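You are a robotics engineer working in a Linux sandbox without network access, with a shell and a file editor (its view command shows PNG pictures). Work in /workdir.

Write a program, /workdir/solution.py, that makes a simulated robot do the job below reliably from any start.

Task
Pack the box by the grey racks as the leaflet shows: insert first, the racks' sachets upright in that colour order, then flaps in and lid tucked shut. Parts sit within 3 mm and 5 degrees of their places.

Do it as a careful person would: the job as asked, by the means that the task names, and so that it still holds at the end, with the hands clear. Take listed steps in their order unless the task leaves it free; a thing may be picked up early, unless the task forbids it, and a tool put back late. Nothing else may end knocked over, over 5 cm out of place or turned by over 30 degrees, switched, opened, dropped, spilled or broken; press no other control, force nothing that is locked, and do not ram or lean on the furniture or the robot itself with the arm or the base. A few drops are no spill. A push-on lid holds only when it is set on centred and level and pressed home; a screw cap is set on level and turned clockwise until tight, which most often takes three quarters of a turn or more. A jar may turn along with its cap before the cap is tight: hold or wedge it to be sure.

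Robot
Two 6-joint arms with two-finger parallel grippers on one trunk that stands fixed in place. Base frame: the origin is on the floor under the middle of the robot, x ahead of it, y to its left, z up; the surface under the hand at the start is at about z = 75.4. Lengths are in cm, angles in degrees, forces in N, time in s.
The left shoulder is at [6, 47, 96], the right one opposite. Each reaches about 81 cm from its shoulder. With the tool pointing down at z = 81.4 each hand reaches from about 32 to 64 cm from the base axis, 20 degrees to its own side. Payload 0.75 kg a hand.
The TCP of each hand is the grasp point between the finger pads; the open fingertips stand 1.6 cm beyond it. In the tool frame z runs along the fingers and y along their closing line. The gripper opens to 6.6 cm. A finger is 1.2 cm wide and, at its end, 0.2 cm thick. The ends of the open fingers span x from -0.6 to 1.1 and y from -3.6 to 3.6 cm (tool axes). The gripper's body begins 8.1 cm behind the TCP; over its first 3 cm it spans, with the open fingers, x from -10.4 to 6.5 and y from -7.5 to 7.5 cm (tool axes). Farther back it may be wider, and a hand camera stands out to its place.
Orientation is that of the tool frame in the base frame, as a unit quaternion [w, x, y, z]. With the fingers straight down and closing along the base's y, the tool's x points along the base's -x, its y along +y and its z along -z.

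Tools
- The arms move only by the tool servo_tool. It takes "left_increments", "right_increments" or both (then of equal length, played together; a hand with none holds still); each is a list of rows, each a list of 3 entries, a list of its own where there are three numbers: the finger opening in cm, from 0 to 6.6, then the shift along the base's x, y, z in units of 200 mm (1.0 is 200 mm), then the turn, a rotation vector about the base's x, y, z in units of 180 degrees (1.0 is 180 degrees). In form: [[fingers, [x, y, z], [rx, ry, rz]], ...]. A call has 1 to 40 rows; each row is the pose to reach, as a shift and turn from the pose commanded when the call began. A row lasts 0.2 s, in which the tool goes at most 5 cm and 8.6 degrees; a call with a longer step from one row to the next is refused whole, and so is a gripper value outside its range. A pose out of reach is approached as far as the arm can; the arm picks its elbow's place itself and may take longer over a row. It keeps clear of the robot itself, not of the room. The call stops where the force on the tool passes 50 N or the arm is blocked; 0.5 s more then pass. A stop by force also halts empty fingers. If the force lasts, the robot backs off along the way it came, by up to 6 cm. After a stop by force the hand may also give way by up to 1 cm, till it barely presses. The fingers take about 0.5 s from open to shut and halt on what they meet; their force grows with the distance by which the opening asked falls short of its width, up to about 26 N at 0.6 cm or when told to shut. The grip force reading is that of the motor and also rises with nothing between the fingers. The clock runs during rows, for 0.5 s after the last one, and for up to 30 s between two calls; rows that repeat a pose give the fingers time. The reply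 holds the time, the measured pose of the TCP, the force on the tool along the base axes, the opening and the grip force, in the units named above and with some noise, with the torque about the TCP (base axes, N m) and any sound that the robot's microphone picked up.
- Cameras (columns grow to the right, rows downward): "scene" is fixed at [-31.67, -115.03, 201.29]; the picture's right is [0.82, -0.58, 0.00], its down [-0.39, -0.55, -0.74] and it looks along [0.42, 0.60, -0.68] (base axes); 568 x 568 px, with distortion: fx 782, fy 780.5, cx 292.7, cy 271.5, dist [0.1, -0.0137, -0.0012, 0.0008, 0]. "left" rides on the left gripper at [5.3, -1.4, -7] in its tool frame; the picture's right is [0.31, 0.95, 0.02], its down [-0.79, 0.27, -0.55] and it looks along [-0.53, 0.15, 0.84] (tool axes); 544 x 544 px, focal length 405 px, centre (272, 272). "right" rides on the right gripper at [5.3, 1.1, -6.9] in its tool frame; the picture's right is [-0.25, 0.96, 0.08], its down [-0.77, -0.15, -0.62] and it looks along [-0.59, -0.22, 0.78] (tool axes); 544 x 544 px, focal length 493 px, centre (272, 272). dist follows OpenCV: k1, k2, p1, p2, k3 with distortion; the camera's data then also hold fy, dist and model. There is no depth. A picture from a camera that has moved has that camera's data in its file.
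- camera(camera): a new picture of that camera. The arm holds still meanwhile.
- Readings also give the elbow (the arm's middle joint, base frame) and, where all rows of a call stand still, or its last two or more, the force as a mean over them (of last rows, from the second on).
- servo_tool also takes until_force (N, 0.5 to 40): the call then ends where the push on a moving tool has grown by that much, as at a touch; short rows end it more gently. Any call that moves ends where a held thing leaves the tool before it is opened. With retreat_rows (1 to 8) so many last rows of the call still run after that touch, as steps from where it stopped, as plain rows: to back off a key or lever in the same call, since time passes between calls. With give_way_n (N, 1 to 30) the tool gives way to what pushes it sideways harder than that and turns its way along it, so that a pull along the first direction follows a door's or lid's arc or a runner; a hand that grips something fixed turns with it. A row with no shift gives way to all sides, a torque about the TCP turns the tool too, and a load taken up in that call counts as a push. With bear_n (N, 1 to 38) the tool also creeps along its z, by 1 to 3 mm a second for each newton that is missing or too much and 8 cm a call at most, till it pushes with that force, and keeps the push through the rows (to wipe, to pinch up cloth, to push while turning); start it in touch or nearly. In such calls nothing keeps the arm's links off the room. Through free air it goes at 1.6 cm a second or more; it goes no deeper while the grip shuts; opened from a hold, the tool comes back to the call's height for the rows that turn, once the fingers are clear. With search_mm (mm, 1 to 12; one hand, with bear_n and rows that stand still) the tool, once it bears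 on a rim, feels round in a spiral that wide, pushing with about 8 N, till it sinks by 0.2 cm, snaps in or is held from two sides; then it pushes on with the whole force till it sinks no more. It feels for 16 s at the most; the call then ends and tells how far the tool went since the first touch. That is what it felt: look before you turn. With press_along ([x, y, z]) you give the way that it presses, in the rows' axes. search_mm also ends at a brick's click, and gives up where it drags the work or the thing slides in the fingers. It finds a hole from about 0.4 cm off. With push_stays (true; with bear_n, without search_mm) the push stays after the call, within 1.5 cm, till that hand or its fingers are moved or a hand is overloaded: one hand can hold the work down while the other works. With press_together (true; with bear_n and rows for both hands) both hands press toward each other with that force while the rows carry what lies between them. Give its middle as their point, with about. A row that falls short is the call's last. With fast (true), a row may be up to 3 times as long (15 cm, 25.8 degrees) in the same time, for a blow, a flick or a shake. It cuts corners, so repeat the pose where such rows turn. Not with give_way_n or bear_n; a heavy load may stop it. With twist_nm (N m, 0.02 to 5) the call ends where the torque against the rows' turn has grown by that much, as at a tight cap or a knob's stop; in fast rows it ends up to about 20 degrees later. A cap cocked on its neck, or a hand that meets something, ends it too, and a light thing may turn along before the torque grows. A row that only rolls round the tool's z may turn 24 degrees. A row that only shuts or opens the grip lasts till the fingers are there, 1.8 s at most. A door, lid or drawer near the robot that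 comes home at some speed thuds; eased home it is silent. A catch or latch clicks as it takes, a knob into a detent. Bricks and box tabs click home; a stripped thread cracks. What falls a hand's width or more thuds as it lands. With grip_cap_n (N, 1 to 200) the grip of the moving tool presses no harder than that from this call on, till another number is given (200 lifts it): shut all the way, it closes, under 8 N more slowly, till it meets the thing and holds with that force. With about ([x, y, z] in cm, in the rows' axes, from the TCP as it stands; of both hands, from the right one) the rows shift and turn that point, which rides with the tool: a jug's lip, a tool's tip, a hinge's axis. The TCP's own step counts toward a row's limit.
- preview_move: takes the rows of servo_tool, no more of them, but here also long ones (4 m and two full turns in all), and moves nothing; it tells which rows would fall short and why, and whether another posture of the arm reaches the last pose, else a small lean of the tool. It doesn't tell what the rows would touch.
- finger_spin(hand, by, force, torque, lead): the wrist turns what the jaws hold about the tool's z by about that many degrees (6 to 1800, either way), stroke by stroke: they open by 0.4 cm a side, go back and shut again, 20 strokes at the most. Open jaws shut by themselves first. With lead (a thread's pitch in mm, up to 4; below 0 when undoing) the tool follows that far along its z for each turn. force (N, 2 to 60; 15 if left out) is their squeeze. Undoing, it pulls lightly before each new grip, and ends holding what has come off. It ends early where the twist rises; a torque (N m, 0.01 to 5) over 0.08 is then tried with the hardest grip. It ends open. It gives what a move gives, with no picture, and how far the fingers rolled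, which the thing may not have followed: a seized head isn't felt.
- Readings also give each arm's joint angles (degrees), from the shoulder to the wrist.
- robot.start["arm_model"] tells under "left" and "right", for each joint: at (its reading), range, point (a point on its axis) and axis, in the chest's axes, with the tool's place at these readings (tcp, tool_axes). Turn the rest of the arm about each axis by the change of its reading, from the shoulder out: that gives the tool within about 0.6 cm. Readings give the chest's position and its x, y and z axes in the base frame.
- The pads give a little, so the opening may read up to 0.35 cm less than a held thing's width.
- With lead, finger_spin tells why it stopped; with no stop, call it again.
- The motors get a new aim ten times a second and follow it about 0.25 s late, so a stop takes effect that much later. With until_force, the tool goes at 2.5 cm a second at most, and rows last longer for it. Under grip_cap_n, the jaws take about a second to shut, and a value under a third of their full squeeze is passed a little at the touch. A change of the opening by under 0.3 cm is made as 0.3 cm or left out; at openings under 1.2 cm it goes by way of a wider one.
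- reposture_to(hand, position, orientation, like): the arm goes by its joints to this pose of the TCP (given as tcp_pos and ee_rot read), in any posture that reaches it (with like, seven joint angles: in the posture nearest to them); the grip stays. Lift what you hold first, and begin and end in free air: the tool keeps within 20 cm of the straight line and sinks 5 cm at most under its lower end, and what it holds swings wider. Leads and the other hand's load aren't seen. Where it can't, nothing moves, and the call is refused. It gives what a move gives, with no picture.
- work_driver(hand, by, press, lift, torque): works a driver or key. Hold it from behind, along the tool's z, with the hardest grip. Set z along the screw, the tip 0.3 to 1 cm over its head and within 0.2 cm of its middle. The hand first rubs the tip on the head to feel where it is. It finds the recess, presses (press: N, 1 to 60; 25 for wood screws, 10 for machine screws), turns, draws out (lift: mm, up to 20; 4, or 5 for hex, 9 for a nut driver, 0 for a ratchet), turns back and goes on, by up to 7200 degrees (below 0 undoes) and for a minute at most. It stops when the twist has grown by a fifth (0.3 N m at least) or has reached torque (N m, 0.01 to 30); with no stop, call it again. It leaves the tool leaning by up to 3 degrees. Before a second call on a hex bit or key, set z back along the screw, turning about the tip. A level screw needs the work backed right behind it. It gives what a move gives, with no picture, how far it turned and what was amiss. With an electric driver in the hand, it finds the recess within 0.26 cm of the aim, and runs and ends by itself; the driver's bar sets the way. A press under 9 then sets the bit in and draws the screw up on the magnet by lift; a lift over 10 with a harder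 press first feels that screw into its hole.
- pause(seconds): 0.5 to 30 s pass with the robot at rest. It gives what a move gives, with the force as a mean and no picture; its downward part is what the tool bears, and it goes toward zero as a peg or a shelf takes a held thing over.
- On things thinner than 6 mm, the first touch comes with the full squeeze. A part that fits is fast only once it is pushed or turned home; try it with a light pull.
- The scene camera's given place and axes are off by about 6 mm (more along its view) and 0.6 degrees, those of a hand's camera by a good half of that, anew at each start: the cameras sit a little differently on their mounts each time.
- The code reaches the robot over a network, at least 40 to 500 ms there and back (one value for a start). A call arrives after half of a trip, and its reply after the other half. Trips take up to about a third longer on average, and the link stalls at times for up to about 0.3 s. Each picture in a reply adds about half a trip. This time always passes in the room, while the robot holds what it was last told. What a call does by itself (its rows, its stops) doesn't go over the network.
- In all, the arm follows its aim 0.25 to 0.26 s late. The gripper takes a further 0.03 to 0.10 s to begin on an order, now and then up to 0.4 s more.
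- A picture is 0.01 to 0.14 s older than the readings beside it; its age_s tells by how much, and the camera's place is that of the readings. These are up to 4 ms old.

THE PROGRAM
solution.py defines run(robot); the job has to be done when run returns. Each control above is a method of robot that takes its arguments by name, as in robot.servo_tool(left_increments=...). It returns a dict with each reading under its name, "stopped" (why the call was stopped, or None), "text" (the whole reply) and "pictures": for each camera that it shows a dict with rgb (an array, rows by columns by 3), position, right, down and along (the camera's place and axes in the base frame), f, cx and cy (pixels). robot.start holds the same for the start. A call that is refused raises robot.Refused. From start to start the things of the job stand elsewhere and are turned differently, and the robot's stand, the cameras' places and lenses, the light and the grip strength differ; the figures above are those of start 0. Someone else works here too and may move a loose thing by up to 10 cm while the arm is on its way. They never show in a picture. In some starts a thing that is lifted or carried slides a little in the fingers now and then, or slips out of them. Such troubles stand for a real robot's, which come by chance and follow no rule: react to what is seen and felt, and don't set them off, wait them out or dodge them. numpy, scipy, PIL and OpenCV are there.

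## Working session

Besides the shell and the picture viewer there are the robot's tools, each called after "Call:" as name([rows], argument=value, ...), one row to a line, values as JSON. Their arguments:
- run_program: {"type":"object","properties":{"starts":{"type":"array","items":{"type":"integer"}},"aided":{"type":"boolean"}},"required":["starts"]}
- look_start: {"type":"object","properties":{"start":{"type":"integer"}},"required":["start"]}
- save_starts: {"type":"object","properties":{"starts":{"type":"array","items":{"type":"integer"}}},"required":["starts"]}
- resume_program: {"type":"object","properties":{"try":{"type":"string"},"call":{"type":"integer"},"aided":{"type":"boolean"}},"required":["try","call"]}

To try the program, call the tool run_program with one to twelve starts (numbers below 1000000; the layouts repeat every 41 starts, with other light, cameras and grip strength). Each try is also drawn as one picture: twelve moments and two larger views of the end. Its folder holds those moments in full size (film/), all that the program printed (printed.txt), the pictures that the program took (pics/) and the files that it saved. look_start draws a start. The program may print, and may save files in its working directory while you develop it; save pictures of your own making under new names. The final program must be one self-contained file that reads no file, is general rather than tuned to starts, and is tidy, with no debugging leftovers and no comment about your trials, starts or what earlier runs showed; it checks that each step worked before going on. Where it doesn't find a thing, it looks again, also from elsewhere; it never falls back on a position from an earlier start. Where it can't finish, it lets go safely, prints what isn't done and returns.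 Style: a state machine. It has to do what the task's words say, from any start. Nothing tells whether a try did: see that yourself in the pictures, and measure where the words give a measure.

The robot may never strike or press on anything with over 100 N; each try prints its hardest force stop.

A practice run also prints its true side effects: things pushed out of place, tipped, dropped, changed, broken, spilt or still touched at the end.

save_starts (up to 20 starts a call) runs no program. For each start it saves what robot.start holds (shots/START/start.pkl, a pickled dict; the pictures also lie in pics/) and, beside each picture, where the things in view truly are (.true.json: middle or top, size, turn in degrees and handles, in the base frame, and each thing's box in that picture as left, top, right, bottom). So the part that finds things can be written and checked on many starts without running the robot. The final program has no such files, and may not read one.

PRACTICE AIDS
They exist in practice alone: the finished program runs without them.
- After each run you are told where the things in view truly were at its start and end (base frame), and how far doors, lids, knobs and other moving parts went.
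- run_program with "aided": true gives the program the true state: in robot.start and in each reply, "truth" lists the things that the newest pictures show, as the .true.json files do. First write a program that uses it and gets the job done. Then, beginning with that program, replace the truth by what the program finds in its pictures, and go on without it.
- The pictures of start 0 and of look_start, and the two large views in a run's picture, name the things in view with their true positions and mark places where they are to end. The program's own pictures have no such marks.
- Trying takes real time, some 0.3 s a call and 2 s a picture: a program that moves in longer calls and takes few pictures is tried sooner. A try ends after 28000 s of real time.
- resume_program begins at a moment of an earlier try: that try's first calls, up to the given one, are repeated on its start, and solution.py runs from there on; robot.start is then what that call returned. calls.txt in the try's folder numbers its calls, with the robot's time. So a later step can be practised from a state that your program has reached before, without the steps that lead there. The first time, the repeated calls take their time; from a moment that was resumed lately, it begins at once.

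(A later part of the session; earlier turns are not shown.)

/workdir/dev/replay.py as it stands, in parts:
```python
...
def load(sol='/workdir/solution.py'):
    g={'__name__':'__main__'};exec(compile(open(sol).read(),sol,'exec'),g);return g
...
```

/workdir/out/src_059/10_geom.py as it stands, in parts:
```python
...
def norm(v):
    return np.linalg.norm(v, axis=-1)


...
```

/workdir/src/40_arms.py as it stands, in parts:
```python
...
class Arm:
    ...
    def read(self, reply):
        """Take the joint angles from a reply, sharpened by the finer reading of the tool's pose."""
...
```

Call:
run_program(starts=[205,206,207,208,209,210,211,212,213,214,215,216], aided=true)

```text
start 205: the program ran to its end; ended at 977 s after 476 calls; force stops 0; side effects: none; picture: runs/060_start205/film.png
truly, at the start (base frame, cm): variety box middle [42.1, -5.0, 78.7], turned -96.0 degrees; slotted insert middle [48.4, 19.1, 76.7], turned 73.0 degrees; orange sachet middle [34.6, 16.8, 79.1]; orange sachet middle [32.5, -28.4, 79.1]; lemon sachet middle [35.6, 19.8, 79.1]; lemon sachet middle [31.4, -31.3, 79.1]; apple sachet middle [34.8, -22.6, 79.1]; apple sachet middle [33.7, -25.5, 79.1]; berry sachet middle [37.6, 25.7, 79.1]; berry sachet middle [35.9, -19.7, 79.1]; grape sachet middle [33.6, 13.9, 79.1]; grape sachet middle [37.5, 22.4, 79.1]; leaflet middle [48.4, -34.2, 89.1], turned -90.0 degrees; variety box left dust flap middle [43.1, 2.5, 83.1], turned to 118.0 degrees (shut 0.0, open 150.0); variety box tuck flap middle [51.3, -6.0, 92.4], turned to 62.0 degrees (shut 10.0, open 80.0); variety box lid middle [49.4, -5.8, 86.8], turned to 115.0 degrees (shut 0.0, open 115.0)
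truly, at the end (base frame, cm): variety box middle [34.8, -2.0, 78.7], turned -89.0 degrees; slotted insert middle [34.7, -2.1, 76.9], turned 91.0 degrees; orange sachet middle [34.7, 3.6, 78.7]; orange sachet middle [34.7, 2.4, 78.7]; lemon sachet middle [34.7, 1.0, 78.7]; lemon sachet middle [34.8, -0.2, 78.7]; apple sachet middle [34.8, -1.5, 78.7]; apple sachet middle [34.8, -2.9, 78.7]; berry sachet middle [35.0, -4.1, 78.7]; berry sachet middle [34.8, -5.3, 78.7]; grape sachet middle [35.0, -7.8, 78.7]; grape sachet middle [35.0, -6.4, 78.7]; leaflet middle [48.4, -34.2, 89.1], turned -90.0 degrees; sachet rack middle [33.7, -25.5, 76.8], turned -111.0 degrees; sachet rack middle [35.6, 19.8, 76.8], turned -109.0 degrees; variety box left dust flap middle [34.9, 5.7, 83.0], turned to 123.9 degrees (shut 0.0, open 150.0)
truly, parts that move: variety box left dust flap turns from 0 (shut) to 150 (open) degrees: 118 at the start, 118 to 137.9 on the way, 123.9 at the end; variety box tuck flap turns from 10 (shut) to 80 (open) degrees: 62 at the start, 0.5 to 65.4 on the way, 10 at the end; variety box lid turns from 0 (shut) to 115 (open) degrees: 115 at the start, -0 to 115.3 on the way, -0 at the end; variety box right dust flap turns from 0 (shut) to 150 (open) degrees: 118 at the start, -0 to 118 on the way, 0.9 at the end; rear open box tuck flap turns from 10 (shut) to 80 (open) degrees: 62 at the start, 62 to 62 on the way, 62 at the end
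The box is packed and shut.

start 206: the program ran to its end; ended at 999 s after 540 calls; force stops 0; side effects: none; picture: runs/060_start206/film.png
truly, at the start (base frame, cm): variety box middle [46.2, 0.6, 78.4], turned -103.0 degrees; slotted insert middle [52.3, 17.6, 76.4], turned -111.0 degrees; orange sachet middle [41.9, -23.1, 78.9]; orange sachet middle [39.0, 26.8, 78.9]; lemon sachet middle [39.1, 17.4, 78.9]; lemon sachet middle [39.1, 20.5, 78.9]; apple sachet middle [39.2, 14.3, 78.9]; apple sachet middle [43.1, -26.0, 78.9]; berry sachet middle [37.3, 23.6, 78.9]; berry sachet middle [39.5, -17.3, 78.9]; grape sachet middle [44.3, -28.8, 78.9]; grape sachet middle [40.7, -20.2, 78.9]; variety box left dust flap middle [48.2, 7.9, 82.9], turned to 118.0 degrees (shut 0.0, open 150.0); sachet rack middle [39.1, 20.5, 76.5], turned -89.0 degrees; variety box right dust flap middle [44.8, -6.9, 82.9], turned to 118.0 degrees (shut 0.0, open 150.0); variety box tuck flap middle [55.4, -1.6, 92.1], turned to 62.0 degrees (shut 10.0, open 80.0)
truly, at the end (base frame, cm): variety box middle [39.3, 0.0, 78.4], turned -91.0 degrees; slotted insert middle [39.4, 0.0, 76.6], turned -90.0 degrees; orange sachet middle [39.4, 4.4, 78.4]; orange sachet middle [39.4, 5.7, 78.4]; lemon sachet middle [39.5, 2.0, 78.4]; lemon sachet middle [39.4, 3.2, 78.4]; apple sachet middle [39.3, 0.6, 78.4]; apple sachet middle [39.3, -0.8, 78.4]; berry sachet middle [39.3, -1.9, 78.4]; berry sachet middle [39.4, -3.3, 78.4]; grape sachet middle [39.2, -5.7, 78.4]; grape sachet middle [39.4, -4.3, 78.4]; sachet rack middle [39.1, 20.5, 76.5], turned -89.0 degrees; sachet rack middle [41.9, -23.1, 76.5], turned -67.0 degrees; variety box left dust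 flap middle [39.7, 5.8, 81.8], turned to 1.5 degrees (shut 0.0, open 150.0); variety box right dust flap middle [39.5, -5.8, 81.8], turned to 1.5 degrees (shut 0.0, open 150.0)
truly, parts that move: variety box left dust flap turns from 0 (shut) to 150 (open) degrees: 118 at the start, -0 to 118 on the way, 1.5 at the end; variety box right dust flap turns from 0 (shut) to 150 (open) degrees: 118 at the start, -0 to 126.4 on the way, 1.5 at the end; variety box tuck flap turns from 10 (shut) to 80 (open) degrees: 62 at the start, -4.4 to 77.2 on the way, 8.1 at the end; variety box lid turns from 0 (shut) to 115 (open) degrees: 115 at the start, -0 to 115.4 on the way, 2.1 at the end; rear open box tuck flap turns from 10 (shut) to 80 (open) degrees: 62 at the start, 62 to 62 on the way, 62 at the end; rear open box lid turns from 0 (shut) to 115 (open) degrees: 115 at the start, 115 to 115 on the way, 115 at the end
The box is packed and shut.

start 207: the program ran to its end; ended at 1109 s after 547 calls; force stops 0; side effects: none; picture: runs/060_start207/film.png
truly, at the start (base frame, cm): variety box middle [44.2, -3.0, 78.7], turned -90.0 degrees; slotted insert middle [49.6, 15.2, 76.7], turned -86.0 degrees; orange sachet middle [35.2, -19.6, 79.1]; orange sachet middle [36.9, 22.6, 79.1]; lemon sachet middle [37.1, 16.3, 79.1]; lemon sachet middle [37.8, 10.1, 79.1]; apple sachet middle [35.9, -16.6, 79.1]; apple sachet middle [37.2, 13.2, 79.1]; berry sachet middle [34.5, -22.6, 79.1]; berry sachet middle [36.5, -13.5, 79.1]; grape sachet middle [37.0, 19.4, 79.1]; grape sachet middle [33.8, -25.7, 79.1]; variety box left dust flap middle [44.5, 4.6, 83.1], turned to 118.0 degrees (shut 0.0, open 150.0); variety box right dust flap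 middle [44.4, -10.6, 83.1], turned to 118.0 degrees (shut 0.0, open 150.0); variety box tuck flap middle [53.5, -3.1, 92.4], turned to 62.0 degrees (shut 10.0, open 80.0); sachet rack middle [37.1, 16.3, 76.8], turned -88.0 degrees
truly, at the end (base frame, cm): variety box middle [37.3, -5.5, 78.7], turned -96.0 degrees; slotted insert middle [37.3, -5.4, 76.9], turned -97.0 degrees; orange sachet middle [37.8, -1.0, 78.7]; orange sachet middle [37.9, 0.2, 78.7]; lemon sachet middle [37.8, -2.2, 78.7]; lemon sachet middle [37.7, -3.6, 78.7]; apple sachet middle [37.3, -6.0, 78.7]; apple sachet middle [37.4, -4.7, 78.7]; berry sachet middle [36.9, -8.8, 78.7]; berry sachet middle [37.1, -7.4, 78.7]; grape sachet middle [37.0, -9.8, 78.7]; grape sachet middle [36.4, -11.4, 78.7]; variety box right dust flap middle [36.9, -11.3, 82.0], turned to 0.9 degrees (shut 0.0, open 150.0); sachet rack middle [35.1, -20.7, 76.8], turned -99.0 degrees; leaflet middle [49.4, -34.9, 90.6], turned -88.0 degrees; sachet rack middle [37.1, 16.3, 76.8], turned -88.0 degrees
truly, parts that move: variety box left dust flap turns from 0 (shut) to 150 (open) degrees: 118 at the start, -0 to 130.9 on the way, 0.9 at the end; variety box right dust flap turns from 0 (shut) to 150 (open) degrees: 118 at the start, -0 to 125.7 on the way, 0.9 at the end; variety box tuck flap turns from 10 (shut) to 80 (open) degrees: 62 at the start, -2 to 72.4 on the way, 10 at the end; variety box lid turns from 0 (shut) to 115 (open) degrees: 115 at the start, -0 to 115.4 on the way, -0 at the end
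The box is packed and shut.

start 208: the program ran to its end; ended at 1039 s after 595 calls; force stops 0; side effects: none; picture: runs/060_start208/film.png
truly, at the start (base frame, cm): variety box middle [46.7, 7.5, 78.2], turned -74.0 degrees; slotted insert middle [47.5, 31.7, 76.2], turned -88.0 degrees; orange sachet middle [32.3, 27.7, 78.7]; orange sachet middle [37.9, -11.9, 78.7]; lemon sachet middle [37.2, -2.5, 78.7]; lemon sachet middle [32.2, 21.5, 78.7]; apple sachet middle [37.5, -8.7, 78.7]; apple sachet middle [37.4, -5.6, 78.7]; berry sachet middle [31.8, 30.9, 78.7]; berry sachet middle [32.4, 33.9, 78.7]; grape sachet middle [32.3, 24.6, 78.7]; grape sachet middle [37.8, -15.0, 78.7]; variety box right dust flap middle [49.1, 0.2, 82.6], turned to 118.0 degrees (shut 0.0, open 150.0); variety box left dust flap middle [44.9, 14.8, 82.6], turned to 118.0 degrees (shut 0.0, open 150.0); sachet rack middle [37.5, -8.7, 76.3], turned -87.0 degrees; variety box tuck flap middle [55.7, 10.0, 91.9], turned to 62.0 degrees (shut 10.0, open 80.0)
truly, at the end (base frame, cm): variety box middle [31.8, 8.5, 78.2], turned -77.0 degrees; slotted insert middle [31.8, 8.5, 76.4], turned -78.0 degrees; orange sachet middle [30.9, 14.3, 78.2]; orange sachet middle [30.9, 12.8, 78.2]; lemon sachet middle [31.4, 10.5, 78.2]; lemon sachet middle [31.3, 11.9, 78.2]; apple sachet middle [32.0, 8.0, 78.2]; apple sachet middle [31.7, 9.2, 78.2]; berry sachet middle [32.7, 5.5, 78.2]; berry sachet middle [32.4, 6.6, 78.2]; grape sachet middle [33.0, 4.3, 78.2]; grape sachet middle [32.9, 3.0, 78.2]; variety box right dust flap middle [33.4, 2.9, 81.5], turned to 1.2 degrees (shut 0.0, open 150.0); variety box tuck flap middle [26.2, 7.2, 81.2],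 turned to 62.5 degrees (shut 10.0, open 80.0); sachet rack middle [37.5, -8.7, 76.3], turned -87.0 degrees; variety box lid middle [31.9, 8.5, 81.7], turned to 1.0 degrees (shut 0.0, open 115.0)
truly, parts that move: variety box right dust flap turns from 0 (shut) to 150 (open) degrees: 118 at the start, -0 to 118 on the way, 1.2 at the end; variety box left dust flap turns from 0 (shut) to 150 (open) degrees: 118 at the start, -0 to 118 on the way, 1.2 at the end; variety box tuck flap turns from 10 (shut) to 80 (open) degrees: 62 at the start, 55.2 to 77.9 on the way, 62.5 at the end; variety box lid turns from 0 (shut) to 115 (open) degrees: 115 at the start, 0.9 to 115.4 on the way, 1 at the end; rear open box tuck flap turns from 10 (shut) to 80 (open) degrees: 62 at the start, 62 to 62 on the way, 62 at the end
seek_sachet: the purple sachet is neither in its slot nor in its rack
Not done: the lid isn't tucked shut.

start 209: the program ran to its end; ended at 967 s after 565 calls; force stops 0; side effects: none; picture: runs/060_start209/film.png
truly, at the start (base frame, cm): variety box middle [51.4, 3.2, 77.8], turned -66.0 degrees; slotted insert middle [61.7, 22.5, 75.9], turned -82.0 degrees; orange sachet middle [45.3, 19.4, 78.3]; orange sachet middle [46.3, -14.4, 78.3]; lemon sachet middle [49.4, 27.4, 78.3]; lemon sachet middle [48.7, -19.9, 78.3]; apple sachet middle [44.0, 16.7, 78.3]; apple sachet middle [49.9, -22.6, 78.3]; berry sachet middle [46.7, 22.0, 78.3]; berry sachet middle [45.1, -11.6, 78.3]; grape sachet middle [47.8, 24.9, 78.3]; grape sachet middle [47.5, -17.1, 78.3]; variety box left dust flap middle [48.6, 10.0, 82.1], turned to 118.0 degrees (shut 0.0, open 150.0); sachet rack middle [47.5, -17.1, 76.0], turned -67.0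 degrees; variety box tuck flap middle [59.6, 6.9, 91.0], turned to 62.0 degrees (shut 10.0, open 80.0); variety box right dust flap middle [54.6, -3.4, 82.1], turned to 118.0 degrees (shut 0.0, open 150.0)
truly, at the end (base frame, cm): variety box middle [47.3, 3.7, 77.8], turned -75.0 degrees; slotted insert middle [47.2, 3.6, 76.1], turned -75.0 degrees; orange sachet middle [45.7, 9.1, 77.8]; orange sachet middle [46.0, 7.8, 77.8]; lemon sachet middle [46.4, 6.7, 77.8]; lemon sachet middle [46.6, 5.5, 77.8]; apple sachet middle [47.0, 4.2, 77.8]; apple sachet middle [47.6, 2.9, 77.8]; berry sachet middle [47.6, 1.9, 77.8]; berry sachet middle [48.1, 0.8, 77.8]; grape sachet middle [48.4, -0.4, 77.8]; grape sachet middle [48.6, -1.7, 77.8]; sachet rack middle [46.7, 22.0, 76.0], turned -117.0 degrees; variety box left dust flap middle [46.0, 9.2, 81.0], turned to 0.9 degrees (shut 0.0, open 150.0); sachet rack middle [47.5, -17.1, 76.0], turned -67.0 degrees; variety box tuck flap middle [42.6, 2.4, 80.2], turned to 10.0 degrees (shut 10.0, open 80.0)
truly, parts that move: variety box left dust flap turns from 0 (shut) to 150 (open) degrees: 118 at the start, -0 to 118.4 on the way, 0.9 at the end; variety box tuck flap turns from 10 (shut) to 80 (open) degrees: 62 at the start, 2.5 to 72.6 on the way, 10 at the end; variety box right dust flap turns from 0 (shut) to 150 (open) degrees: 118 at the start, -0 to 119.5 on the way, 0.9 at the end; variety box lid turns from 0 (shut) to 115 (open) degrees: 115 at the start, -0 to 115.4 on the way, -0 at the end
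take_sachet: the left hand was stopped: a row fell short
seek_sachet: the purple sachet is neither in its slot nor in its rack
The box is packed and shut.

start 210: the program ran to its end; ended at 978 s after 587 calls; force stops 0; side effects: none; picture: runs/060_start210/film.png
truly, at the start (base frame, cm): variety box middle [39.1, 8.9, 78.4], turned -103.0 degrees; slotted insert middle [49.8, 29.7, 76.5], turned -96.0 degrees; orange sachet middle [36.3, -18.8, 78.8]; orange sachet middle [38.7, -7.2, 78.8]; lemon sachet middle [38.0, -13.2, 78.8]; lemon sachet middle [38.2, 26.6, 78.8]; apple sachet middle [37.5, 35.4, 78.8]; apple sachet middle [36.6, -15.8, 78.8]; berry sachet middle [38.7, 32.5, 78.8]; berry sachet middle [37.6, 23.5, 78.8]; grape sachet middle [38.0, 29.5, 78.8]; grape sachet middle [38.0, -10.1, 78.8]; variety box right dust flap middle [37.7, 1.8, 82.6], turned to 118.0 degrees (shut 0.0, open 150.0); variety box tuck flap middle [47.7, 6.9, 91.4], turned to 62.0 degrees (shut 10.0, open 80.0); variety box lid middle [45.9, 7.3, 86.1], turned to 115.0 degrees (shut 0.0, open 115.0); variety box left dust flap middle [40.9, 15.8, 82.6], turned to 118.0 degrees (shut 0.0, open 150.0)
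truly, at the end (base frame, cm): variety box middle [39.8, 3.3, 78.4], turned -60.0 degrees; slotted insert middle [39.8, 3.2, 76.7], turned -60.0 degrees; orange sachet middle [37.6, 6.8, 78.4]; orange sachet middle [37.0, 7.9, 78.4]; lemon sachet middle [38.9, 4.6, 78.4]; lemon sachet middle [38.1, 5.8, 78.4]; apple sachet middle [39.3, 3.7, 78.4]; apple sachet middle [40.2, 2.6, 78.4]; berry sachet middle [40.6, 1.7, 78.4]; berry sachet middle [41.0, 0.6, 78.4]; grape sachet middle [41.8, -0.5, 78.4]; grape sachet middle [42.3, -1.5, 78.4]; sachet rack middle [38.0, 29.5, 76.6], turned -85.0 degrees; sachet rack middle [37.3, -13.0, 76.6], turned -103.0 degrees; variety box tuck flap middle [35.6, 0.9, 80.7], turned to 10.1 degrees (shut 10.0, open 80.0); variety box right dust flap middle [42.7, -1.4, 81.5], turned to 0.9 degrees (shut 0.0, open 150.0)
truly, parts that move: variety box right dust flap turns from 0 (shut) to 150 (open) degrees: 118 at the start, -0 to 120.7 on the way, 0.9 at the end; variety box tuck flap turns from 10 (shut) to 80 (open) degrees: 62 at the start, -2.2 to 63.5 on the way, 10.1 at the end; variety box lid turns from 0 (shut) to 115 (open) degrees: 115 at the start, -0 to 115.2 on the way, -0 at the end; variety box left dust flap turns from 0 (shut) to 150 (open) degrees: 118 at the start, -0 to 150 on the way, 0.9 at the end
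check_lid: the box has moved
The box is packed and shut.

start 211: the program ran to its end; ended at 1254 s after 715 calls; force stops 0; side effects: none; picture: runs/060_start211/film.png
truly, at the start (base frame, cm): variety box middle [49.4, 2.1, 79.4], turned -77.0 degrees; slotted insert middle [54.5, 27.9, 77.4], turned -79.0 degrees; orange sachet middle [45.2, -13.6, 79.9]; orange sachet middle [45.0, -20.0, 79.9]; lemon sachet middle [40.3, 30.3, 79.9]; lemon sachet middle [42.8, -22.8, 79.9]; apple sachet middle [38.2, 17.7, 79.9]; apple sachet middle [39.4, 20.8, 79.9]; berry sachet middle [42.0, -25.9, 79.9]; berry sachet middle [44.4, -16.6, 79.9]; grape sachet middle [38.5, 24.1, 79.9]; grape sachet middle [39.1, 27.5, 79.9]; variety box left dust flap middle [47.8, 9.7, 83.9], turned to 118.0 degrees (shut 0.0, open 150.0); sachet rack middle [39.3, 24.0, 77.5], turned -100.0 degrees; variety box tuck flap middle [58.6, 4.3, 93.4], turned to 62.0 degrees (shut 10.0, open 80.0); variety box lid middle [56.7, 3.9, 87.8], turned to 115.0 degrees (shut 0.0, open 115.0)
truly, at the end (base frame, cm): variety box middle [41.3, 0.6, 79.4], turned -93.0 degrees; slotted insert middle [41.4, 0.7, 77.6], turned -93.0 degrees; orange sachet middle [41.6, 6.4, 79.4]; orange sachet middle [41.6, 5.1, 79.4]; lemon sachet middle [41.5, 3.8, 79.4]; lemon sachet middle [41.3, 2.5, 79.4]; apple sachet middle [41.3, -0.1, 79.4]; apple sachet middle [41.4, 1.2, 79.4]; berry sachet middle [41.2, -2.4, 79.4]; berry sachet middle [41.2, -1.1, 79.4]; grape sachet middle [41.0, -5.1, 79.4]; grape sachet middle [41.2, -3.7, 79.4]; sachet rack middle [43.1, -19.6, 77.5], turned -105.0 degrees; variety box left dust flap middle [42.0, 8.4, 83.9], turned to 124.9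 degrees (shut 0.0, open 150.0); variety box right dust flap middle [41.2, -5.4, 82.8], turned to 0.9 degrees (shut 0.0, open 150.0); variety box tuck flap middle [36.2, 0.8, 81.9], turned to 9.9 degrees (shut 10.0, open 80.0)
truly, parts that move: variety box left dust flap turns from 0 (shut) to 150 (open) degrees: 118 at the start, 118 to 150 on the way, 124.9 at the end; variety box tuck flap turns from 10 (shut) to 80 (open) degrees: 62 at the start, -1.9 to 72.9 on the way, 9.9 at the end; variety box lid turns from 0 (shut) to 115 (open) degrees: 115 at the start, -0 to 115.8 on the way, 0 at the end; variety box right dust flap turns from 0 (shut) to 150 (open) degrees: 118 at the start, -0 to 131.4 on the way, 0.9 at the end
check_sachet: the box can't be seen
check_sachet: the box can't be seen
seek_sachet: the purple sachet is neither in its slot nor in its rack
seek_sachet: the purple sachet is neither in its slot nor in its rack
The box is packed and shut.

start 212: the program ran to its end; ended at 921 s after 480 calls; force stops 0; side effects: none; picture: runs/060_start212/film.png
truly, at the start (base frame, cm): variety box middle [46.3, 1.1, 78.6], turned -119.0 degrees; slotted insert middle [46.7, 18.6, 76.6], turned -98.0 degrees; orange sachet middle [33.7, 15.7, 79.0]; orange sachet middle [34.8, -22.0, 79.0]; lemon sachet middle [34.5, 28.3, 79.0]; lemon sachet middle [35.0, -25.2, 79.0]; apple sachet middle [33.2, -15.8, 79.0]; apple sachet middle [34.3, 25.2, 79.0]; berry sachet middle [33.8, -18.9, 79.0]; berry sachet middle [34.1, 22.0, 79.0]; grape sachet middle [34.4, 18.8, 79.0]; grape sachet middle [36.7, -28.1, 79.0]; variety box left dust flap middle [50.2, 7.7, 83.1], turned to 118.0 degrees (shut 0.0, open 150.0); variety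 box tuck flap middle [54.5, -3.4, 92.5], turned to 62.0 degrees (shut 10.0, open 80.0); variety box right dust flap middle [42.8, -5.7, 83.1], turned to 118.0 degrees (shut 0.0, open 150.0); variety box lid middle [52.8, -2.5, 86.9], turned to 114.8 degrees (shut 0.0, open 115.0)
truly, at the end (base frame, cm): variety box middle [37.2, -4.1, 78.6], turned -80.0 degrees; slotted insert middle [37.1, -4.2, 76.8], turned -80.0 degrees; orange sachet middle [36.1, 1.4, 78.6]; orange sachet middle [36.3, 0.2, 78.6]; lemon sachet middle [36.6, -1.1, 78.6]; lemon sachet middle [37.0, -2.4, 78.6]; apple sachet middle [37.4, -5.0, 78.6]; apple sachet middle [37.2, -3.6, 78.6]; berry sachet middle [37.9, -7.5, 78.6]; berry sachet middle [37.6, -6.2, 78.6]; grape sachet middle [38.2, -8.5, 78.6]; grape sachet middle [38.2, -9.9, 78.6]; sachet rack middle [34.1, 22.0, 76.7], turned -94.0 degrees; sachet rack middle [34.4, -22.0, 76.7], turned -79.0 degrees; variety box right dust flap middle [38.6, -9.9, 81.9], turned to 0.9 degrees (shut 0.0, open 150.0); leaflet middle [53.6, -29.9, 89.6], turned -89.0 degrees
truly, parts that move: variety box left dust flap turns from 0 (shut) to 150 (open) degrees: 118 at the start, 118 to 150 on the way, 124.6 at the end; variety box tuck flap turns from 10 (shut) to 80 (open) degrees: 62 at the start, -2.3 to 65 on the way, 10 at the end; variety box right dust flap turns from 0 (shut) to 150 (open) degrees: 118 at the start, -0 to 118 on the way, 0.9 at the end; variety box lid turns from 0 (shut) to 115 (open) degrees: 114.8 at the start, -0 to 115.4 on the way, -0 at the end
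The box is packed and shut.

start 213: the program ran to its end; ended at 1068 s after 614 calls; force stops 0; side effects: none; picture: runs/060_start213/film.png
truly, at the start (base frame, cm): variety box middle [43.2, -3.2, 78.6], turned -101.0 degrees; slotted insert middle [49.3, 19.0, 76.6], turned -92.0 degrees; orange sachet middle [37.4, 15.5, 79.1]; orange sachet middle [36.3, 18.7, 79.1]; lemon sachet middle [34.5, -18.6, 79.1]; lemon sachet middle [36.6, 12.5, 79.1]; apple sachet middle [37.9, 24.9, 79.1]; apple sachet middle [34.7, -24.8, 79.1]; berry sachet middle [35.9, 22.0, 79.1]; berry sachet middle [34.6, -21.7, 79.1]; grape sachet middle [34.8, -27.9, 79.1]; grape sachet middle [34.9, -31.1, 79.1]; variety box right dust flap middle [42.0, -10.8, 83.0], turned to 118.0 degrees (shut 0.0, open 150.0); variety box tuck flap middle [52.4, -4.9, 92.3], turned to 62.0 degrees (shut 10.0, open 80.0); variety box lid middle [50.5, -4.6, 86.8], turned to 115.0 degrees (shut 0.0, open 115.0); sachet rack middle [34.7, -24.8, 76.7], turned -88.0 degrees
truly, at the end (base frame, cm): variety box middle [42.9, -5.7, 78.6], turned -82.0 degrees; slotted insert middle [42.9, -5.7, 76.8], turned -82.0 degrees; orange sachet middle [42.2, -1.2, 78.6]; orange sachet middle [42.0, 0.1, 78.6]; lemon sachet middle [42.7, -3.9, 78.6]; lemon sachet middle [42.4, -2.5, 78.6]; apple sachet middle [42.8, -5.2, 78.6]; apple sachet middle [43.0, -6.3, 78.6]; berry sachet middle [43.3, -7.7, 78.6]; berry sachet middle [43.3, -8.8, 78.6]; grape sachet middle [43.6, -10.0, 78.6]; grape sachet middle [43.8, -11.4, 78.6]; sachet rack middle [34.7, -24.8, 76.7], turned -88.0 degrees; sachet rack middle [36.7, 18.7, 76.7], turned -97.0 degrees; leaflet middle [51.6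, -34.9, 90.6], turned -92.0 degrees; variety box right dust flap middle [44.0, -11.4, 81.9], turned to 0.9 degrees (shut 0.0, open 150.0)
truly, parts that move: variety box right dust flap turns from 0 (shut) to 150 (open) degrees: 118 at the start, -0 to 118 on the way, 0.9 at the end; variety box tuck flap turns from 10 (shut) to 80 (open) degrees: 62 at the start, -3.8 to 80 on the way, 9.9 at the end; variety box lid turns from 0 (shut) to 115 (open) degrees: 115 at the start, -0 to 115.5 on the way, -0 at the end; variety box left dust flap turns from 0 (shut) to 150 (open) degrees: 118 at the start, -0 to 150 on the way, 0.9 at the end
take_insert: the fingers missed the insert's ribs
The box is packed and shut.

start 214: the program ran to its end; ended at 880 s after 482 calls; force stops 0; side effects: none; picture: runs/060_start214/film.png
truly, at the start (base frame, cm): variety box middle [44.2, 9.0, 78.2], turned -124.0 degrees; slotted insert middle [47.8, 27.8, 76.3], turned -89.0 degrees; orange sachet middle [31.7, 24.7, 78.6]; orange sachet middle [38.8, -11.9, 78.6]; lemon sachet middle [32.4, 27.7, 78.6]; lemon sachet middle [31.6, 21.8, 78.6]; apple sachet middle [39.5, -14.8, 78.6]; apple sachet middle [32.2, 33.6, 78.6]; berry sachet middle [40.1, -17.7, 78.6]; berry sachet middle [38.2, -9.0, 78.6]; grape sachet middle [40.7, -20.6, 78.6]; grape sachet middle [32.1, 30.6, 78.6]; leaflet middle [57.2, -23.0, 90.5], turned -88.0 degrees; sachet rack middle [39.5, -14.8, 76.4], turned -78.0 degrees; variety box right dust flap middle [40.3, 2.9, 82.4], turned to 118.0 degrees (shut 0.0, open 150.0); variety box tuck flap middle [51.5, 4.0, 91.2], turned to 62.0 degrees (shut 10.0, open 80.0)
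truly, at the end (base frame, cm): variety box middle [35.7, 2.0, 78.2], turned -86.0 degrees; slotted insert middle [35.7, 1.9, 76.5], turned -86.0 degrees; orange sachet middle [35.7, 7.3, 78.2]; orange sachet middle [35.4, 6.2, 78.2]; lemon sachet middle [35.6, 5.0, 78.2]; lemon sachet middle [35.7, 3.8, 78.2]; apple sachet middle [35.8, 1.2, 78.2]; apple sachet middle [35.8, 2.5, 78.2]; berry sachet middle [35.9, -1.2, 78.2]; berry sachet middle [36.0, 0.0, 78.2]; grape sachet middle [36.0, -3.5, 78.2]; grape sachet middle [36.1, -2.2, 78.2]; sachet rack middle [31.9, 27.7, 76.4], turned -93.0 degrees; variety box right dust flap middle [36.4, -3.5, 81.3], turned to 0.9 degrees (shut 0.0, open 150.0); sachet rack middle [39.5, -14.8, 76.4], turned -78.0 degrees; variety box tuck flap middle [31.0, 1.7, 80.5], turned to 10.1 degrees (shut 10.0, open 80.0)
truly, parts that move: variety box right dust flap turns from 0 (shut) to 150 (open) degrees: 118 at the start, -0 to 121.7 on the way, 0.9 at the end; variety box tuck flap turns from 10 (shut) to 80 (open) degrees: 62 at the start, -4.3 to 64.6 on the way, 10.1 at the end; variety box left dust flap turns from 0 (shut) to 150 (open) degrees: 118 at the start, -0 to 120.4 on the way, 0.9 at the end; variety box lid turns from 0 (shut) to 115 (open) degrees: 115 at the start, -0 to 116.3 on the way, -0 at the end
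The box is packed and shut.

start 215: the program ran to its end; ended at 1151 s after 736 calls; force stops 0; side effects: none; picture: runs/060_start215/film.png
truly, at the start (base frame, cm): variety box middle [46.9, -1.5, 78.2], turned -104.0 degrees; slotted insert middle [54.4, 17.9, 76.2], turned -97.0 degrees; orange sachet middle [38.2, -30.9, 78.7]; orange sachet middle [37.5, 11.6, 78.7]; lemon sachet middle [38.4, 20.9, 78.7]; lemon sachet middle [37.3, -21.6, 78.7]; apple sachet middle [37.2, 8.5, 78.7]; apple sachet middle [37.3, -18.5, 78.7]; berry sachet middle [38.1, 17.8, 78.7]; berry sachet middle [37.4, -24.7, 78.7]; grape sachet middle [37.8, 14.7, 78.7]; grape sachet middle [37.5, -27.8, 78.7]; variety box right dust flap middle [45.3, -9.0, 82.6], turned to 118.0 degrees (shut 0.0, open 150.0); variety box left dust flap middle [49.0, 5.8, 82.6], turned to 118.0 degrees (shut 0.0, open 150.0); sachet rack middle [37.8, 14.7, 76.3], turned -96.0 degrees; variety box tuck flap middle [56.0, -3.8, 91.9], turned to 62.0 degrees (shut 10.0, open 80.0)
truly, at the end (base frame, cm): variety box middle [38.8, -5.7, 78.2], turned -94.0 degrees; orange sachet middle [39.1, -1.4, 78.2]; orange sachet middle [39.1, -0.2, 78.2]; lemon sachet middle [39.1, -2.8, 78.2]; lemon sachet middle [38.9, -4.0, 78.2]; apple sachet middle [38.8, -5.3, 78.2]; apple sachet middle [38.7, -6.5, 78.2]; berry sachet middle [38.7, -7.7, 78.2]; berry sachet middle [38.6, -8.8, 78.2]; grape sachet middle [38.2, -10.1, 79.5]; grape sachet middle [37.5, -27.8, 78.7]; variety box left dust flap middle [39.6, 1.9, 82.6], turned to 123.5 degrees (shut 0.0, open 150.0); variety box lid middle [47.7, -6.4, 85.3], turned to 135.5 degrees (shut 0.0, open 115.0); variety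 box tuck flap middle [51.4, -6.7, 89.8], turned to 62.0 degrees (shut 10.0, open 80.0); variety box right dust flap middle [38.4, -13.3, 82.6], turned to 118.0 degrees (shut 0.0, open 150.0); sachet rack middle [37.8, 14.7, 76.3], turned -96.0 degrees
truly, parts that move: variety box right dust flap turns from 0 (shut) to 150 (open) degrees: 118 at the start, 118 to 118 on the way, 118 at the end; variety box left dust flap turns from 0 (shut) to 150 (open) degrees: 118 at the start, 47.2 to 150 on the way, 123.5 at the end; variety box tuck flap turns from 10 (shut) to 80 (open) degrees: 62 at the start, 62 to 62 on the way, 62 at the end; variety box lid turns from 0 (shut) to 115 (open) degrees: 115 at the start, 115 to 148.9 on the way, 135.5 at the end
take_insert: the insert isn't under the hand
aim_sachet: the box has moved
seek_sachet: the purple sachet is neither in its slot nor in its rack
seek_sachet: the purple sachet is neither in its slot nor in its rack
seek_sachet: the purple sachet is neither in its slot nor in its rack
seek_sachet: the purple sachet is neither in its slot nor in its rack
seek_sachet: the purple sachet is neither in its slot nor in its rack
seek_sachet: the purple sachet is neither in its slot nor in its rack
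Not done: 2 of 10 sachets aren't packed; the lid isn't tucked shut.

start 216: the program ran to its end; ended at 839 s after 508 calls; force stops 0; side effects: none; picture: runs/060_start216/film.png
truly, at the start (base frame, cm): variety box middle [43.8, 4.4, 78.0], turned -65.0 degrees; slotted insert middle [52.5, 25.7, 76.1], turned -68.0 degrees; orange sachet middle [40.0, 20.3, 78.5]; orange sachet middle [41.6, -16.0, 78.5]; lemon sachet middle [35.8, 28.5, 78.5]; lemon sachet middle [43.1, -25.1, 78.5]; apple sachet middle [38.6, 23.0, 78.5]; apple sachet middle [43.6, -28.1, 78.5]; berry sachet middle [37.2, 25.8, 78.5]; berry sachet middle [42.9, -18.8, 78.5]; grape sachet middle [41.4, 17.6, 78.5]; grape sachet middle [42.6, -22.0, 78.5]; variety box tuck flap middle [52.2, 8.3, 91.6], turned to 62.0 degrees (shut 10.0, open 80.0); variety box left dust flap middle [40.9, 11.3, 82.4], turned to 118.0 degrees (shut 0.0, open 150.0); variety box lid middle [50.5, 7.5, 86.1], turned to 115.0 degrees (shut 0.0, open 115.0); variety box right dust flap middle [47.3, -2.3, 82.4], turned to 118.0 degrees (shut 0.0, open 150.0)
truly, at the end (base frame, cm): variety box middle [39.2, 0.7, 78.0], turned -89.0 degrees; slotted insert middle [39.1, 0.6, 76.3], turned -89.0 degrees; orange sachet middle [38.9, 6.3, 78.1]; orange sachet middle [39.0, 4.9, 78.1]; lemon sachet middle [39.1, 3.7, 78.1]; lemon sachet middle [39.1, 2.5, 78.1]; apple sachet middle [39.2, 1.2, 78.1]; apple sachet middle [39.1, -0.2, 78.1]; berry sachet middle [39.2, -1.4, 78.1]; berry sachet middle [39.2, -2.4, 78.1]; grape sachet middle [39.3, -3.7, 78.1]; grape sachet middle [39.2, -5.0, 78.1]; sachet rack middle [38.6, 23.0, 76.2], turned -63.0 degrees; sachet rack middle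 [42.6, -22.0, 76.2], turned -80.0 degrees; variety box left dust flap middle [39.3, 6.4, 81.3], turned to 0.9 degrees (shut 0.0, open 150.0); variety box right dust flap middle [39.6, -5.0, 81.3], turned to 0.9 degrees (shut 0.0, open 150.0)
truly, parts that move: variety box tuck flap turns from 10 (shut) to 80 (open) degrees: 62 at the start, -9.5 to 79.5 on the way, 10 at the end; variety box left dust flap turns from 0 (shut) to 150 (open) degrees: 118 at the start, -0 to 120.9 on the way, 0.9 at the end; variety box lid turns from 0 (shut) to 115 (open) degrees: 115 at the start, -0 to 115.9 on the way, -0 at the end; variety box right dust flap turns from 0 (shut) to 150 (open) degrees: 118 at the start, -0 to 118 on the way, 0.9 at the end
The box is packed and shut.
```

```bash
cd /workdir && for d in runs/060_*; do cp out/sol_060.py $d/solution.py; done; sed -n 1,59p dev/rec.py; sed -n 86,130p dev/rec.py; cat runs/060_start205/printed.txt | head -5; tail -3 runs/060_start205/calls.txt
```

```text
# ---- development recorder
import pickle as _pickle, traceback as _tb, time as _time
class _Rec:
    def __init__(s, robot):
        s._r = robot; s.start = robot.start; s.Refused = robot.Refused; s.log = [('start', {}, robot.start)]; s.lines = []; s.t = 0
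    def __getattr__(s, name):
        def call(**kw):
            try: r = getattr(s._r, name)(**kw)
            except s.Refused as e:
                s.log.append((name, kw, {'refused': str(e)})); note('REFUSED', e); raise
            s.log.append((name, kw, r)); s.t = r.get('time_s', s.t)
            if r.get('stopped'): note('STOPPED', r['stopped'])
            odd = [l for l in r.get('text', '').split('\n') if not l.startswith(('left_', 'right_', 'time_s', 'chest', 'taken', 'left joints', 'right joints', 'truth'))]
            if odd: note('TEXT', *odd)
            return r
        return call
_REC = None
def note(*a):
    with np.printoptions(precision=2, suppress=True, linewidth=200):
        _REC.lines.append('[%d %.0fs] ' % (len(_REC.log) - 1, _REC.t) + ' '.join('%.2f' % x if isinstance(x, float) else str(x) for x in a))
def true_things(name, r=None):
    r = r or next(r for _, _, r in _REC.log[::-1] if r.get('truth'))
    return [t for t in r.get('truth', []) if t['name'].endswith(name)]
_measure = World.measure
def _m(self, name, picture, *a, **k):
    f = _measure(self, name, picture, *a, **k)
    note('  measure', name, picture.hand, *((float(f.support), f.count, f.change) if f else ('FAIL',)), '->', self.x[self.part[name]], 'z', float(self.table), 'k %.3f' % self.scale)
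    if f: mark(picture, f.pose, a[0])
    return f
World.measure = _m
import io as _io, base64 as _b64, zlib as _zl
_c = [[x, 0, z] for x, z in ((-SACHET_X, 0), (SACHET_X, 0), (SACHET_X, -5.9), (-SACHET_X, -5.9))]
_SACH = Shape([[_c[i], _c[(i + 1) % 4]] for i in range(4)], step=.3)
def mark(picture, T, shape=_SACH):
    r = next(r for _, k, r in _REC.log[::-1] if k.get('camera') == picture.hand)
    r.setdefault('marks', []).append(picture.outline(shape, T)[1])
def compare(job, name, T):
    rs = [r for _, _, r in _REC.log[::-1] if r.get('truth')]
    if not rs: return
    b = next(t for r in rs for t in true_things('variety box', r)); k = b['size'][0] / 14
    B = pose((0, 0, b['yaw'] + 90), b['centre']) @ shift(z=-3.3 * k)
    mine = apply(inv(job.scene.box), T[:3, 3]); c = [apply(inv(B), t['centre']) for t in true_things(name, rs[0])]
    note('  CMP', name, 'mine', mine, 'true-mine', min(c, key=lambda c: norm(c - mine)) - mine if c else None)
def _last(name):
    return next((t for _, _, r in _REC.log[::-1] if r.get('truth') for t in true_things(name, r)), None)
def _true_box():
    b = _last('variety box')
    if b: k = b['size'][0] / 14; return pose((0, 0, b['yaw'] + 90), b['centre']) @ shift(z=-3.3 * k), k, b
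def _true_sachets():
    B, k, b = _true_box(); out = {}; iy = apply(inv(B), _last('insert')['centre'])[1]
    for t in true_things('sachet'):
        c = apply(inv(B), t['corners']); m = apply(inv(B), t['centre']); i = int(round(4.5 - m[1] / RIB_PITCH / k))
        if 0 <= i < 10 and abs(m[0]) < 2 and m[2] >= out.get(i, [0] * 3)[2]:
            out[i] = m[0], m[1] - iy - (4.5 - i) * RIB_PITCH * k, m[2], np.degrees(np.arctan(np.linalg.lstsq(np.c_[c[:, [2, 0]], np.ones(4)], c[:, 1], rcond=None)[0][0])) if np.abs(c[:, 2] - m[2]).min() > 2.3 else np.nan
    return out
def sachets(job):
    if _true_box(): note('  SACHETS', ' '.join('%d(%.2f %.2f %.0f)' % (i, s[0], s[1], s[3]) for i, s in sorted(_true_sachets().items())), 'ins', apply(inv(_true_box()[0]), _last('insert')['centre']))
class _P(_pickle.Pickler):
    def persistent_id(s, o):
        if o is _REC: return '_REC'
        for n in ('EMPTY_BOX', 'OPEN_BOX', 'BOX_AND_LID', 'BOX_BODY', 'INSERT'):
            if o is globals()[n]: return n
        if isinstance(o, type) and globals().get(o.__name__) is o and o is not Rotation: return o.__name__
class _U(_pickle.Unpickler):
    def persistent_load(s, n): return globals()[n]
_SNAPS = {}
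def snapshot(job, state):
    f = _io.BytesIO(); _P(f).dump(job); _SNAPS[len(_REC.log) - 1] = (state, f.getvalue())
    if state != 'next_step': note('==', state, *([job.sachet.slot, job.sachet.hand] if job.sachet else []))
_RESUME = None
def _resume(robot):
    job = _U(_io.BytesIO(_zl.decompress(_b64.b64decode(_RESUME[1])))).load(); job.run(_RESUME[0])
_run = _resume if _RESUME else run
def run(robot):
    global _REC
    _REC = _Rec(robot); t0 = _time.time(); c0 = _time.process_time()
    try: _run(_REC)
    except BaseException:
        note(_tb.format_exc()); print(_tb.format_exc()[-300:])
    finally:
        note('real', _time.time() - t0, 'cpu', _time.process_time() - c0)
        if not getattr(robot, 'replay', False) is True:
            _pickle.dump(_REC.log, open('log.pkl', 'wb')); _pickle.dump(_SNAPS, open('snaps.pkl', 'wb')); open('notes.txt', 'w').write('\n'.join(_REC.lines) + '\n')
The box is packed and shut.
474 970.8 s camera
475 972.9 s servo_tool
476 977.1 s servo_tool
```

```bash
cd /workdir && cat > dev/judge.py <<'EOF'
import sys,glob,pickle,re,numpy as np
from collections import Counter
np.set_printoptions(precision=2,suppress=True,linewidth=200)
X=[]
for d in sorted(glob.glob('/workdir/runs/'+sys.argv[1]+'*')):
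    try: L=pickle.load(open(d+'/log.pkl','rb'))
    except Exception: print(d,'no log');continue
    rs=[r['truth'] for _,_,r in L if r.get('truth')][::-1]
    N=open(d+'/notes.txt').read();S=Counter(re.findall(r'== (\w+)',N))
    extra={k:v for k,v in S.items() if v>{'take_sachet':10,'aim_sachet':13,'set_sachet':10,'release_sachet':99,'check_sachet':99,'place_box':3,'check_flaps':2,'check_lid':3}.get(k,1) or k.split('_')[0] in('retake','seek','recover','give','return')}
    extra.update({k:N.count(k) for k in ('WEDGED','RELIFT','BENT','TIGHT','STOPPED','DEVERR') if k in N})
    s=''
    if rs:
        last=lambda n:next((t for r in rs for t in r if t['name']==n),{})
        r=next((r for r in rs if sum(t['name'].endswith('sachet') for t in r)==10 and any(t['name']=='variety box' for t in r)),rs[0]);b=next(t for t in r if t['name']=='variety box');k=b['size'][0]/14
        ss=[t for t in r if t['name'].endswith('sachet')]
        P=np.array([np.mean(t['corners']+[t['centre']],0) for t in ss])-b['centre'];a=np.radians(b['yaw']+90)
        P=P@np.array([[np.cos(a),-np.sin(a),0],[np.sin(a),np.cos(a),0],[0,0,1]]);o=np.argsort(-P[:,1]);P=P[o];P[:,1]-=(4.5-np.arange(len(P)))*1.268*k
        order=''.join(ss[i]['name'][0] for i in o);X+=list(P[np.abs(P).max(1)<.6])
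        ang=[last('variety box '+n).get('now',np.nan) for n in('left dust flap','right dust flap','lid','tuck flap')]
        ok=order=='oollaabbgg' and np.linalg.norm(P,axis=1).max()<0.33 and max(ang[:3])<3 and ang[3]<14
        s='%s max x %.2f y %.2f r %.2f ang %s'%('OK ' if ok else 'BAD',P[np.abs(P[:,0]).argmax(),0],P[np.abs(P[:,1]).argmax(),1],np.linalg.norm(P,axis=1).max(),np.round(ang).astype(int))
    print(d.split('start')[1],s,' '.join('%s:%d'%kv for kv in extra.items()))
if X: X=np.array(X);print('mean',X.mean(0),'std',X.std(0))
EOF
python3 dev/judge.py 060; grep -h -E "flaps -?1 " runs/060_start2{05,11,12}/notes.txt; for s in 205 211 212; do grep -A7 "== fold_flaps" runs/060_start$s/notes.txt | grep TELL | cut -c1-150; done
```

```text
205 BAD max x 0.16 y -0.26 r 0.72 ang [124   1   0  10] 
206 BAD max x 0.16 y 0.15 r 0.98 ang [2 2 2 8] set_sachet:12 retake_sachet:2 RELIFT:3 TIGHT:1
207 BAD max x -0.29 y -0.26 r 0.52 ang [ 1  1  0 10] set_sachet:12 retake_sachet:2 check_flaps:3 fold_flaps:2
208 BAD max x 0.41 y 0.24 r 0.41 ang [ 1  1  1 62] place_box:4 seek_sachet:1 recover:1 check_lid:7 tuck_lid:7
209 BAD max x -0.22 y -0.19 r 0.75 ang [ 1  1  0 10] place_box:5 take_sachet:11 set_sachet:11 retake_sachet:1 recover:2 seek_sachet:1 BENT:2
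210 OK  max x -0.30 y -0.24 r 0.32 ang [ 1  1  0 10] set_sachet:11 retake_sachet:1 check_flaps:3 fold_flaps:2 check_lid:6 recover:1 tuck_lid:3 TIGHT:3
211 BAD max x 0.11 y 0.28 r 0.56 ang [125   1   0  10] place_box:7 set_sachet:12 retake_sachet:2 recover:4 seek_sachet:2
212 BAD max x 0.21 y -0.25 r 0.26 ang [125   1   0  10] RELIFT:1
213 BAD max x 0.12 y 0.16 r 0.61 ang [ 1  1  0 10] place_box:4 take_insert:3 set_insert:2 return_insert:1 seek_insert:1 recover:1 set_sachet:11 retake_sachet:1 check_flaps:3 fold_flaps:2 check_lid:4 tuck_lid:2 WEDGED:2 RELIFT:2
214 BAD max x 0.35 y -0.26 r 0.68 ang [ 1  1  0 10] 
215 BAD max x 0.27 y -16.41 r 16.47 ang [124 118 136  62] place_box:10 take_insert:2 recover:8 retake_sachet:1 seek_sachet:7 TIGHT:2
216 OK  max x -0.18 y -0.29 r 0.30 ang [ 1  1  0 10] set_sachet:11 retake_sachet:1
mean [ 0.01 -0.05 -0.01] std [0.12 0.14 0.14]
[414 813s]   flaps 1 0.63 0.66
[414 813s]   flaps -1 0.77 0.52
[419 826s]   flaps 1 0.61 0.52
[658 1121s]   flaps 1 0.57 0.54
[658 1121s]   flaps -1 0.66 0.35
[419 768s]   flaps 1 0.59 0.69
[419 768s]   flaps -1 0.59 0.27
[424 780s]   flaps 1 0.64 0.44
[406 796s]   TELL l [-3.03  9.57  6.26] lid 115.30 b 38.00 w 0.03 G 0.10 lean 15 [35.8, -2.6, 78.7] -88.00 0  flaps 124.20 52.60
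[406 796s]   TELL r [-3.94 -2.02  6.24] lid 115.30 b 38.00 w 0.06 G 0.10 lean -126 [35.8, -2.6, 78.7] -88.00 0  flaps 124.20 52.60
[407 799s]   TELL l [-2.92 13.37 12.73] lid 115.30 b 38.00 w 0.03 G 0.10 lean 15 [35.8, -2.6, 78.7] -88.00 0  flaps 123.50 52.60
[408 802s]   TELL r [-3.92 -5.12 12.79] lid 115.30 b 38.00 w 0.06 G 0.00 lean -124 [35.8, -2.6, 78.7] -89.00 0  flaps 123.50 52.60
[650 1106s]   TELL l [-2.43  9.51  7.83] lid 115.80 b 38.00 w 0.00 G 13.30 lean 17 [41.4, 0.1, 79.4] -93.00 0  flaps 150.00 57.00
[650 1106s]   TELL r [-3.75 -1.79  6.38] lid 115.80 b 38.00 w 0.00 G 13.20 lean -125 [41.4, 0.1, 79.4] -93.00 0  flaps 150.00 57.00
[651 1108s]   TELL l [-2.77 13.56 13.01] lid 115.80 b 38.00 w 0.00 G 12.90 lean 15 [41.4, 0.0, 79.4] -93.00 0  flaps 125.00 57.00
[652 1111s]   TELL r [-3.98 -4.77 12.95] lid 115.80 b 38.00 w 0.00 G 13.50 lean -125 [41.4, 0.0, 79.4] -93.00 0  flaps 125.00 57.00
[411 752s]   TELL l [-1.9   9.29  7.88] lid 115.40 b 38.00 w 0.00 G 26.00 lean 16 [37.6, -3.8, 78.5] -85.00 0  flaps 150.00 59.10
[411 752s]   TELL r [-3.01 -1.56  6.8 ] lid 115.40 b 38.00 w 0.00 G 0.10 lean -129 [37.6, -3.8, 78.5] -85.00 0  flaps 150.00 59.10
[412 755s]   TELL l [-2.05 13.43 13.38] lid 115.40 b 38.00 w 0.00 G 26.30 lean 15 [37.7, -3.8, 78.6] -85.00 0  flaps 124.60 59.10
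[413 758s]   TELL r [-3.42 -4.71 13.  ] lid 115.40 b 38.00 w 0.00 G 0.10 lean -129 [37.7, -3.8, 78.6] -85.00 0  flaps 124.60 59.10
```

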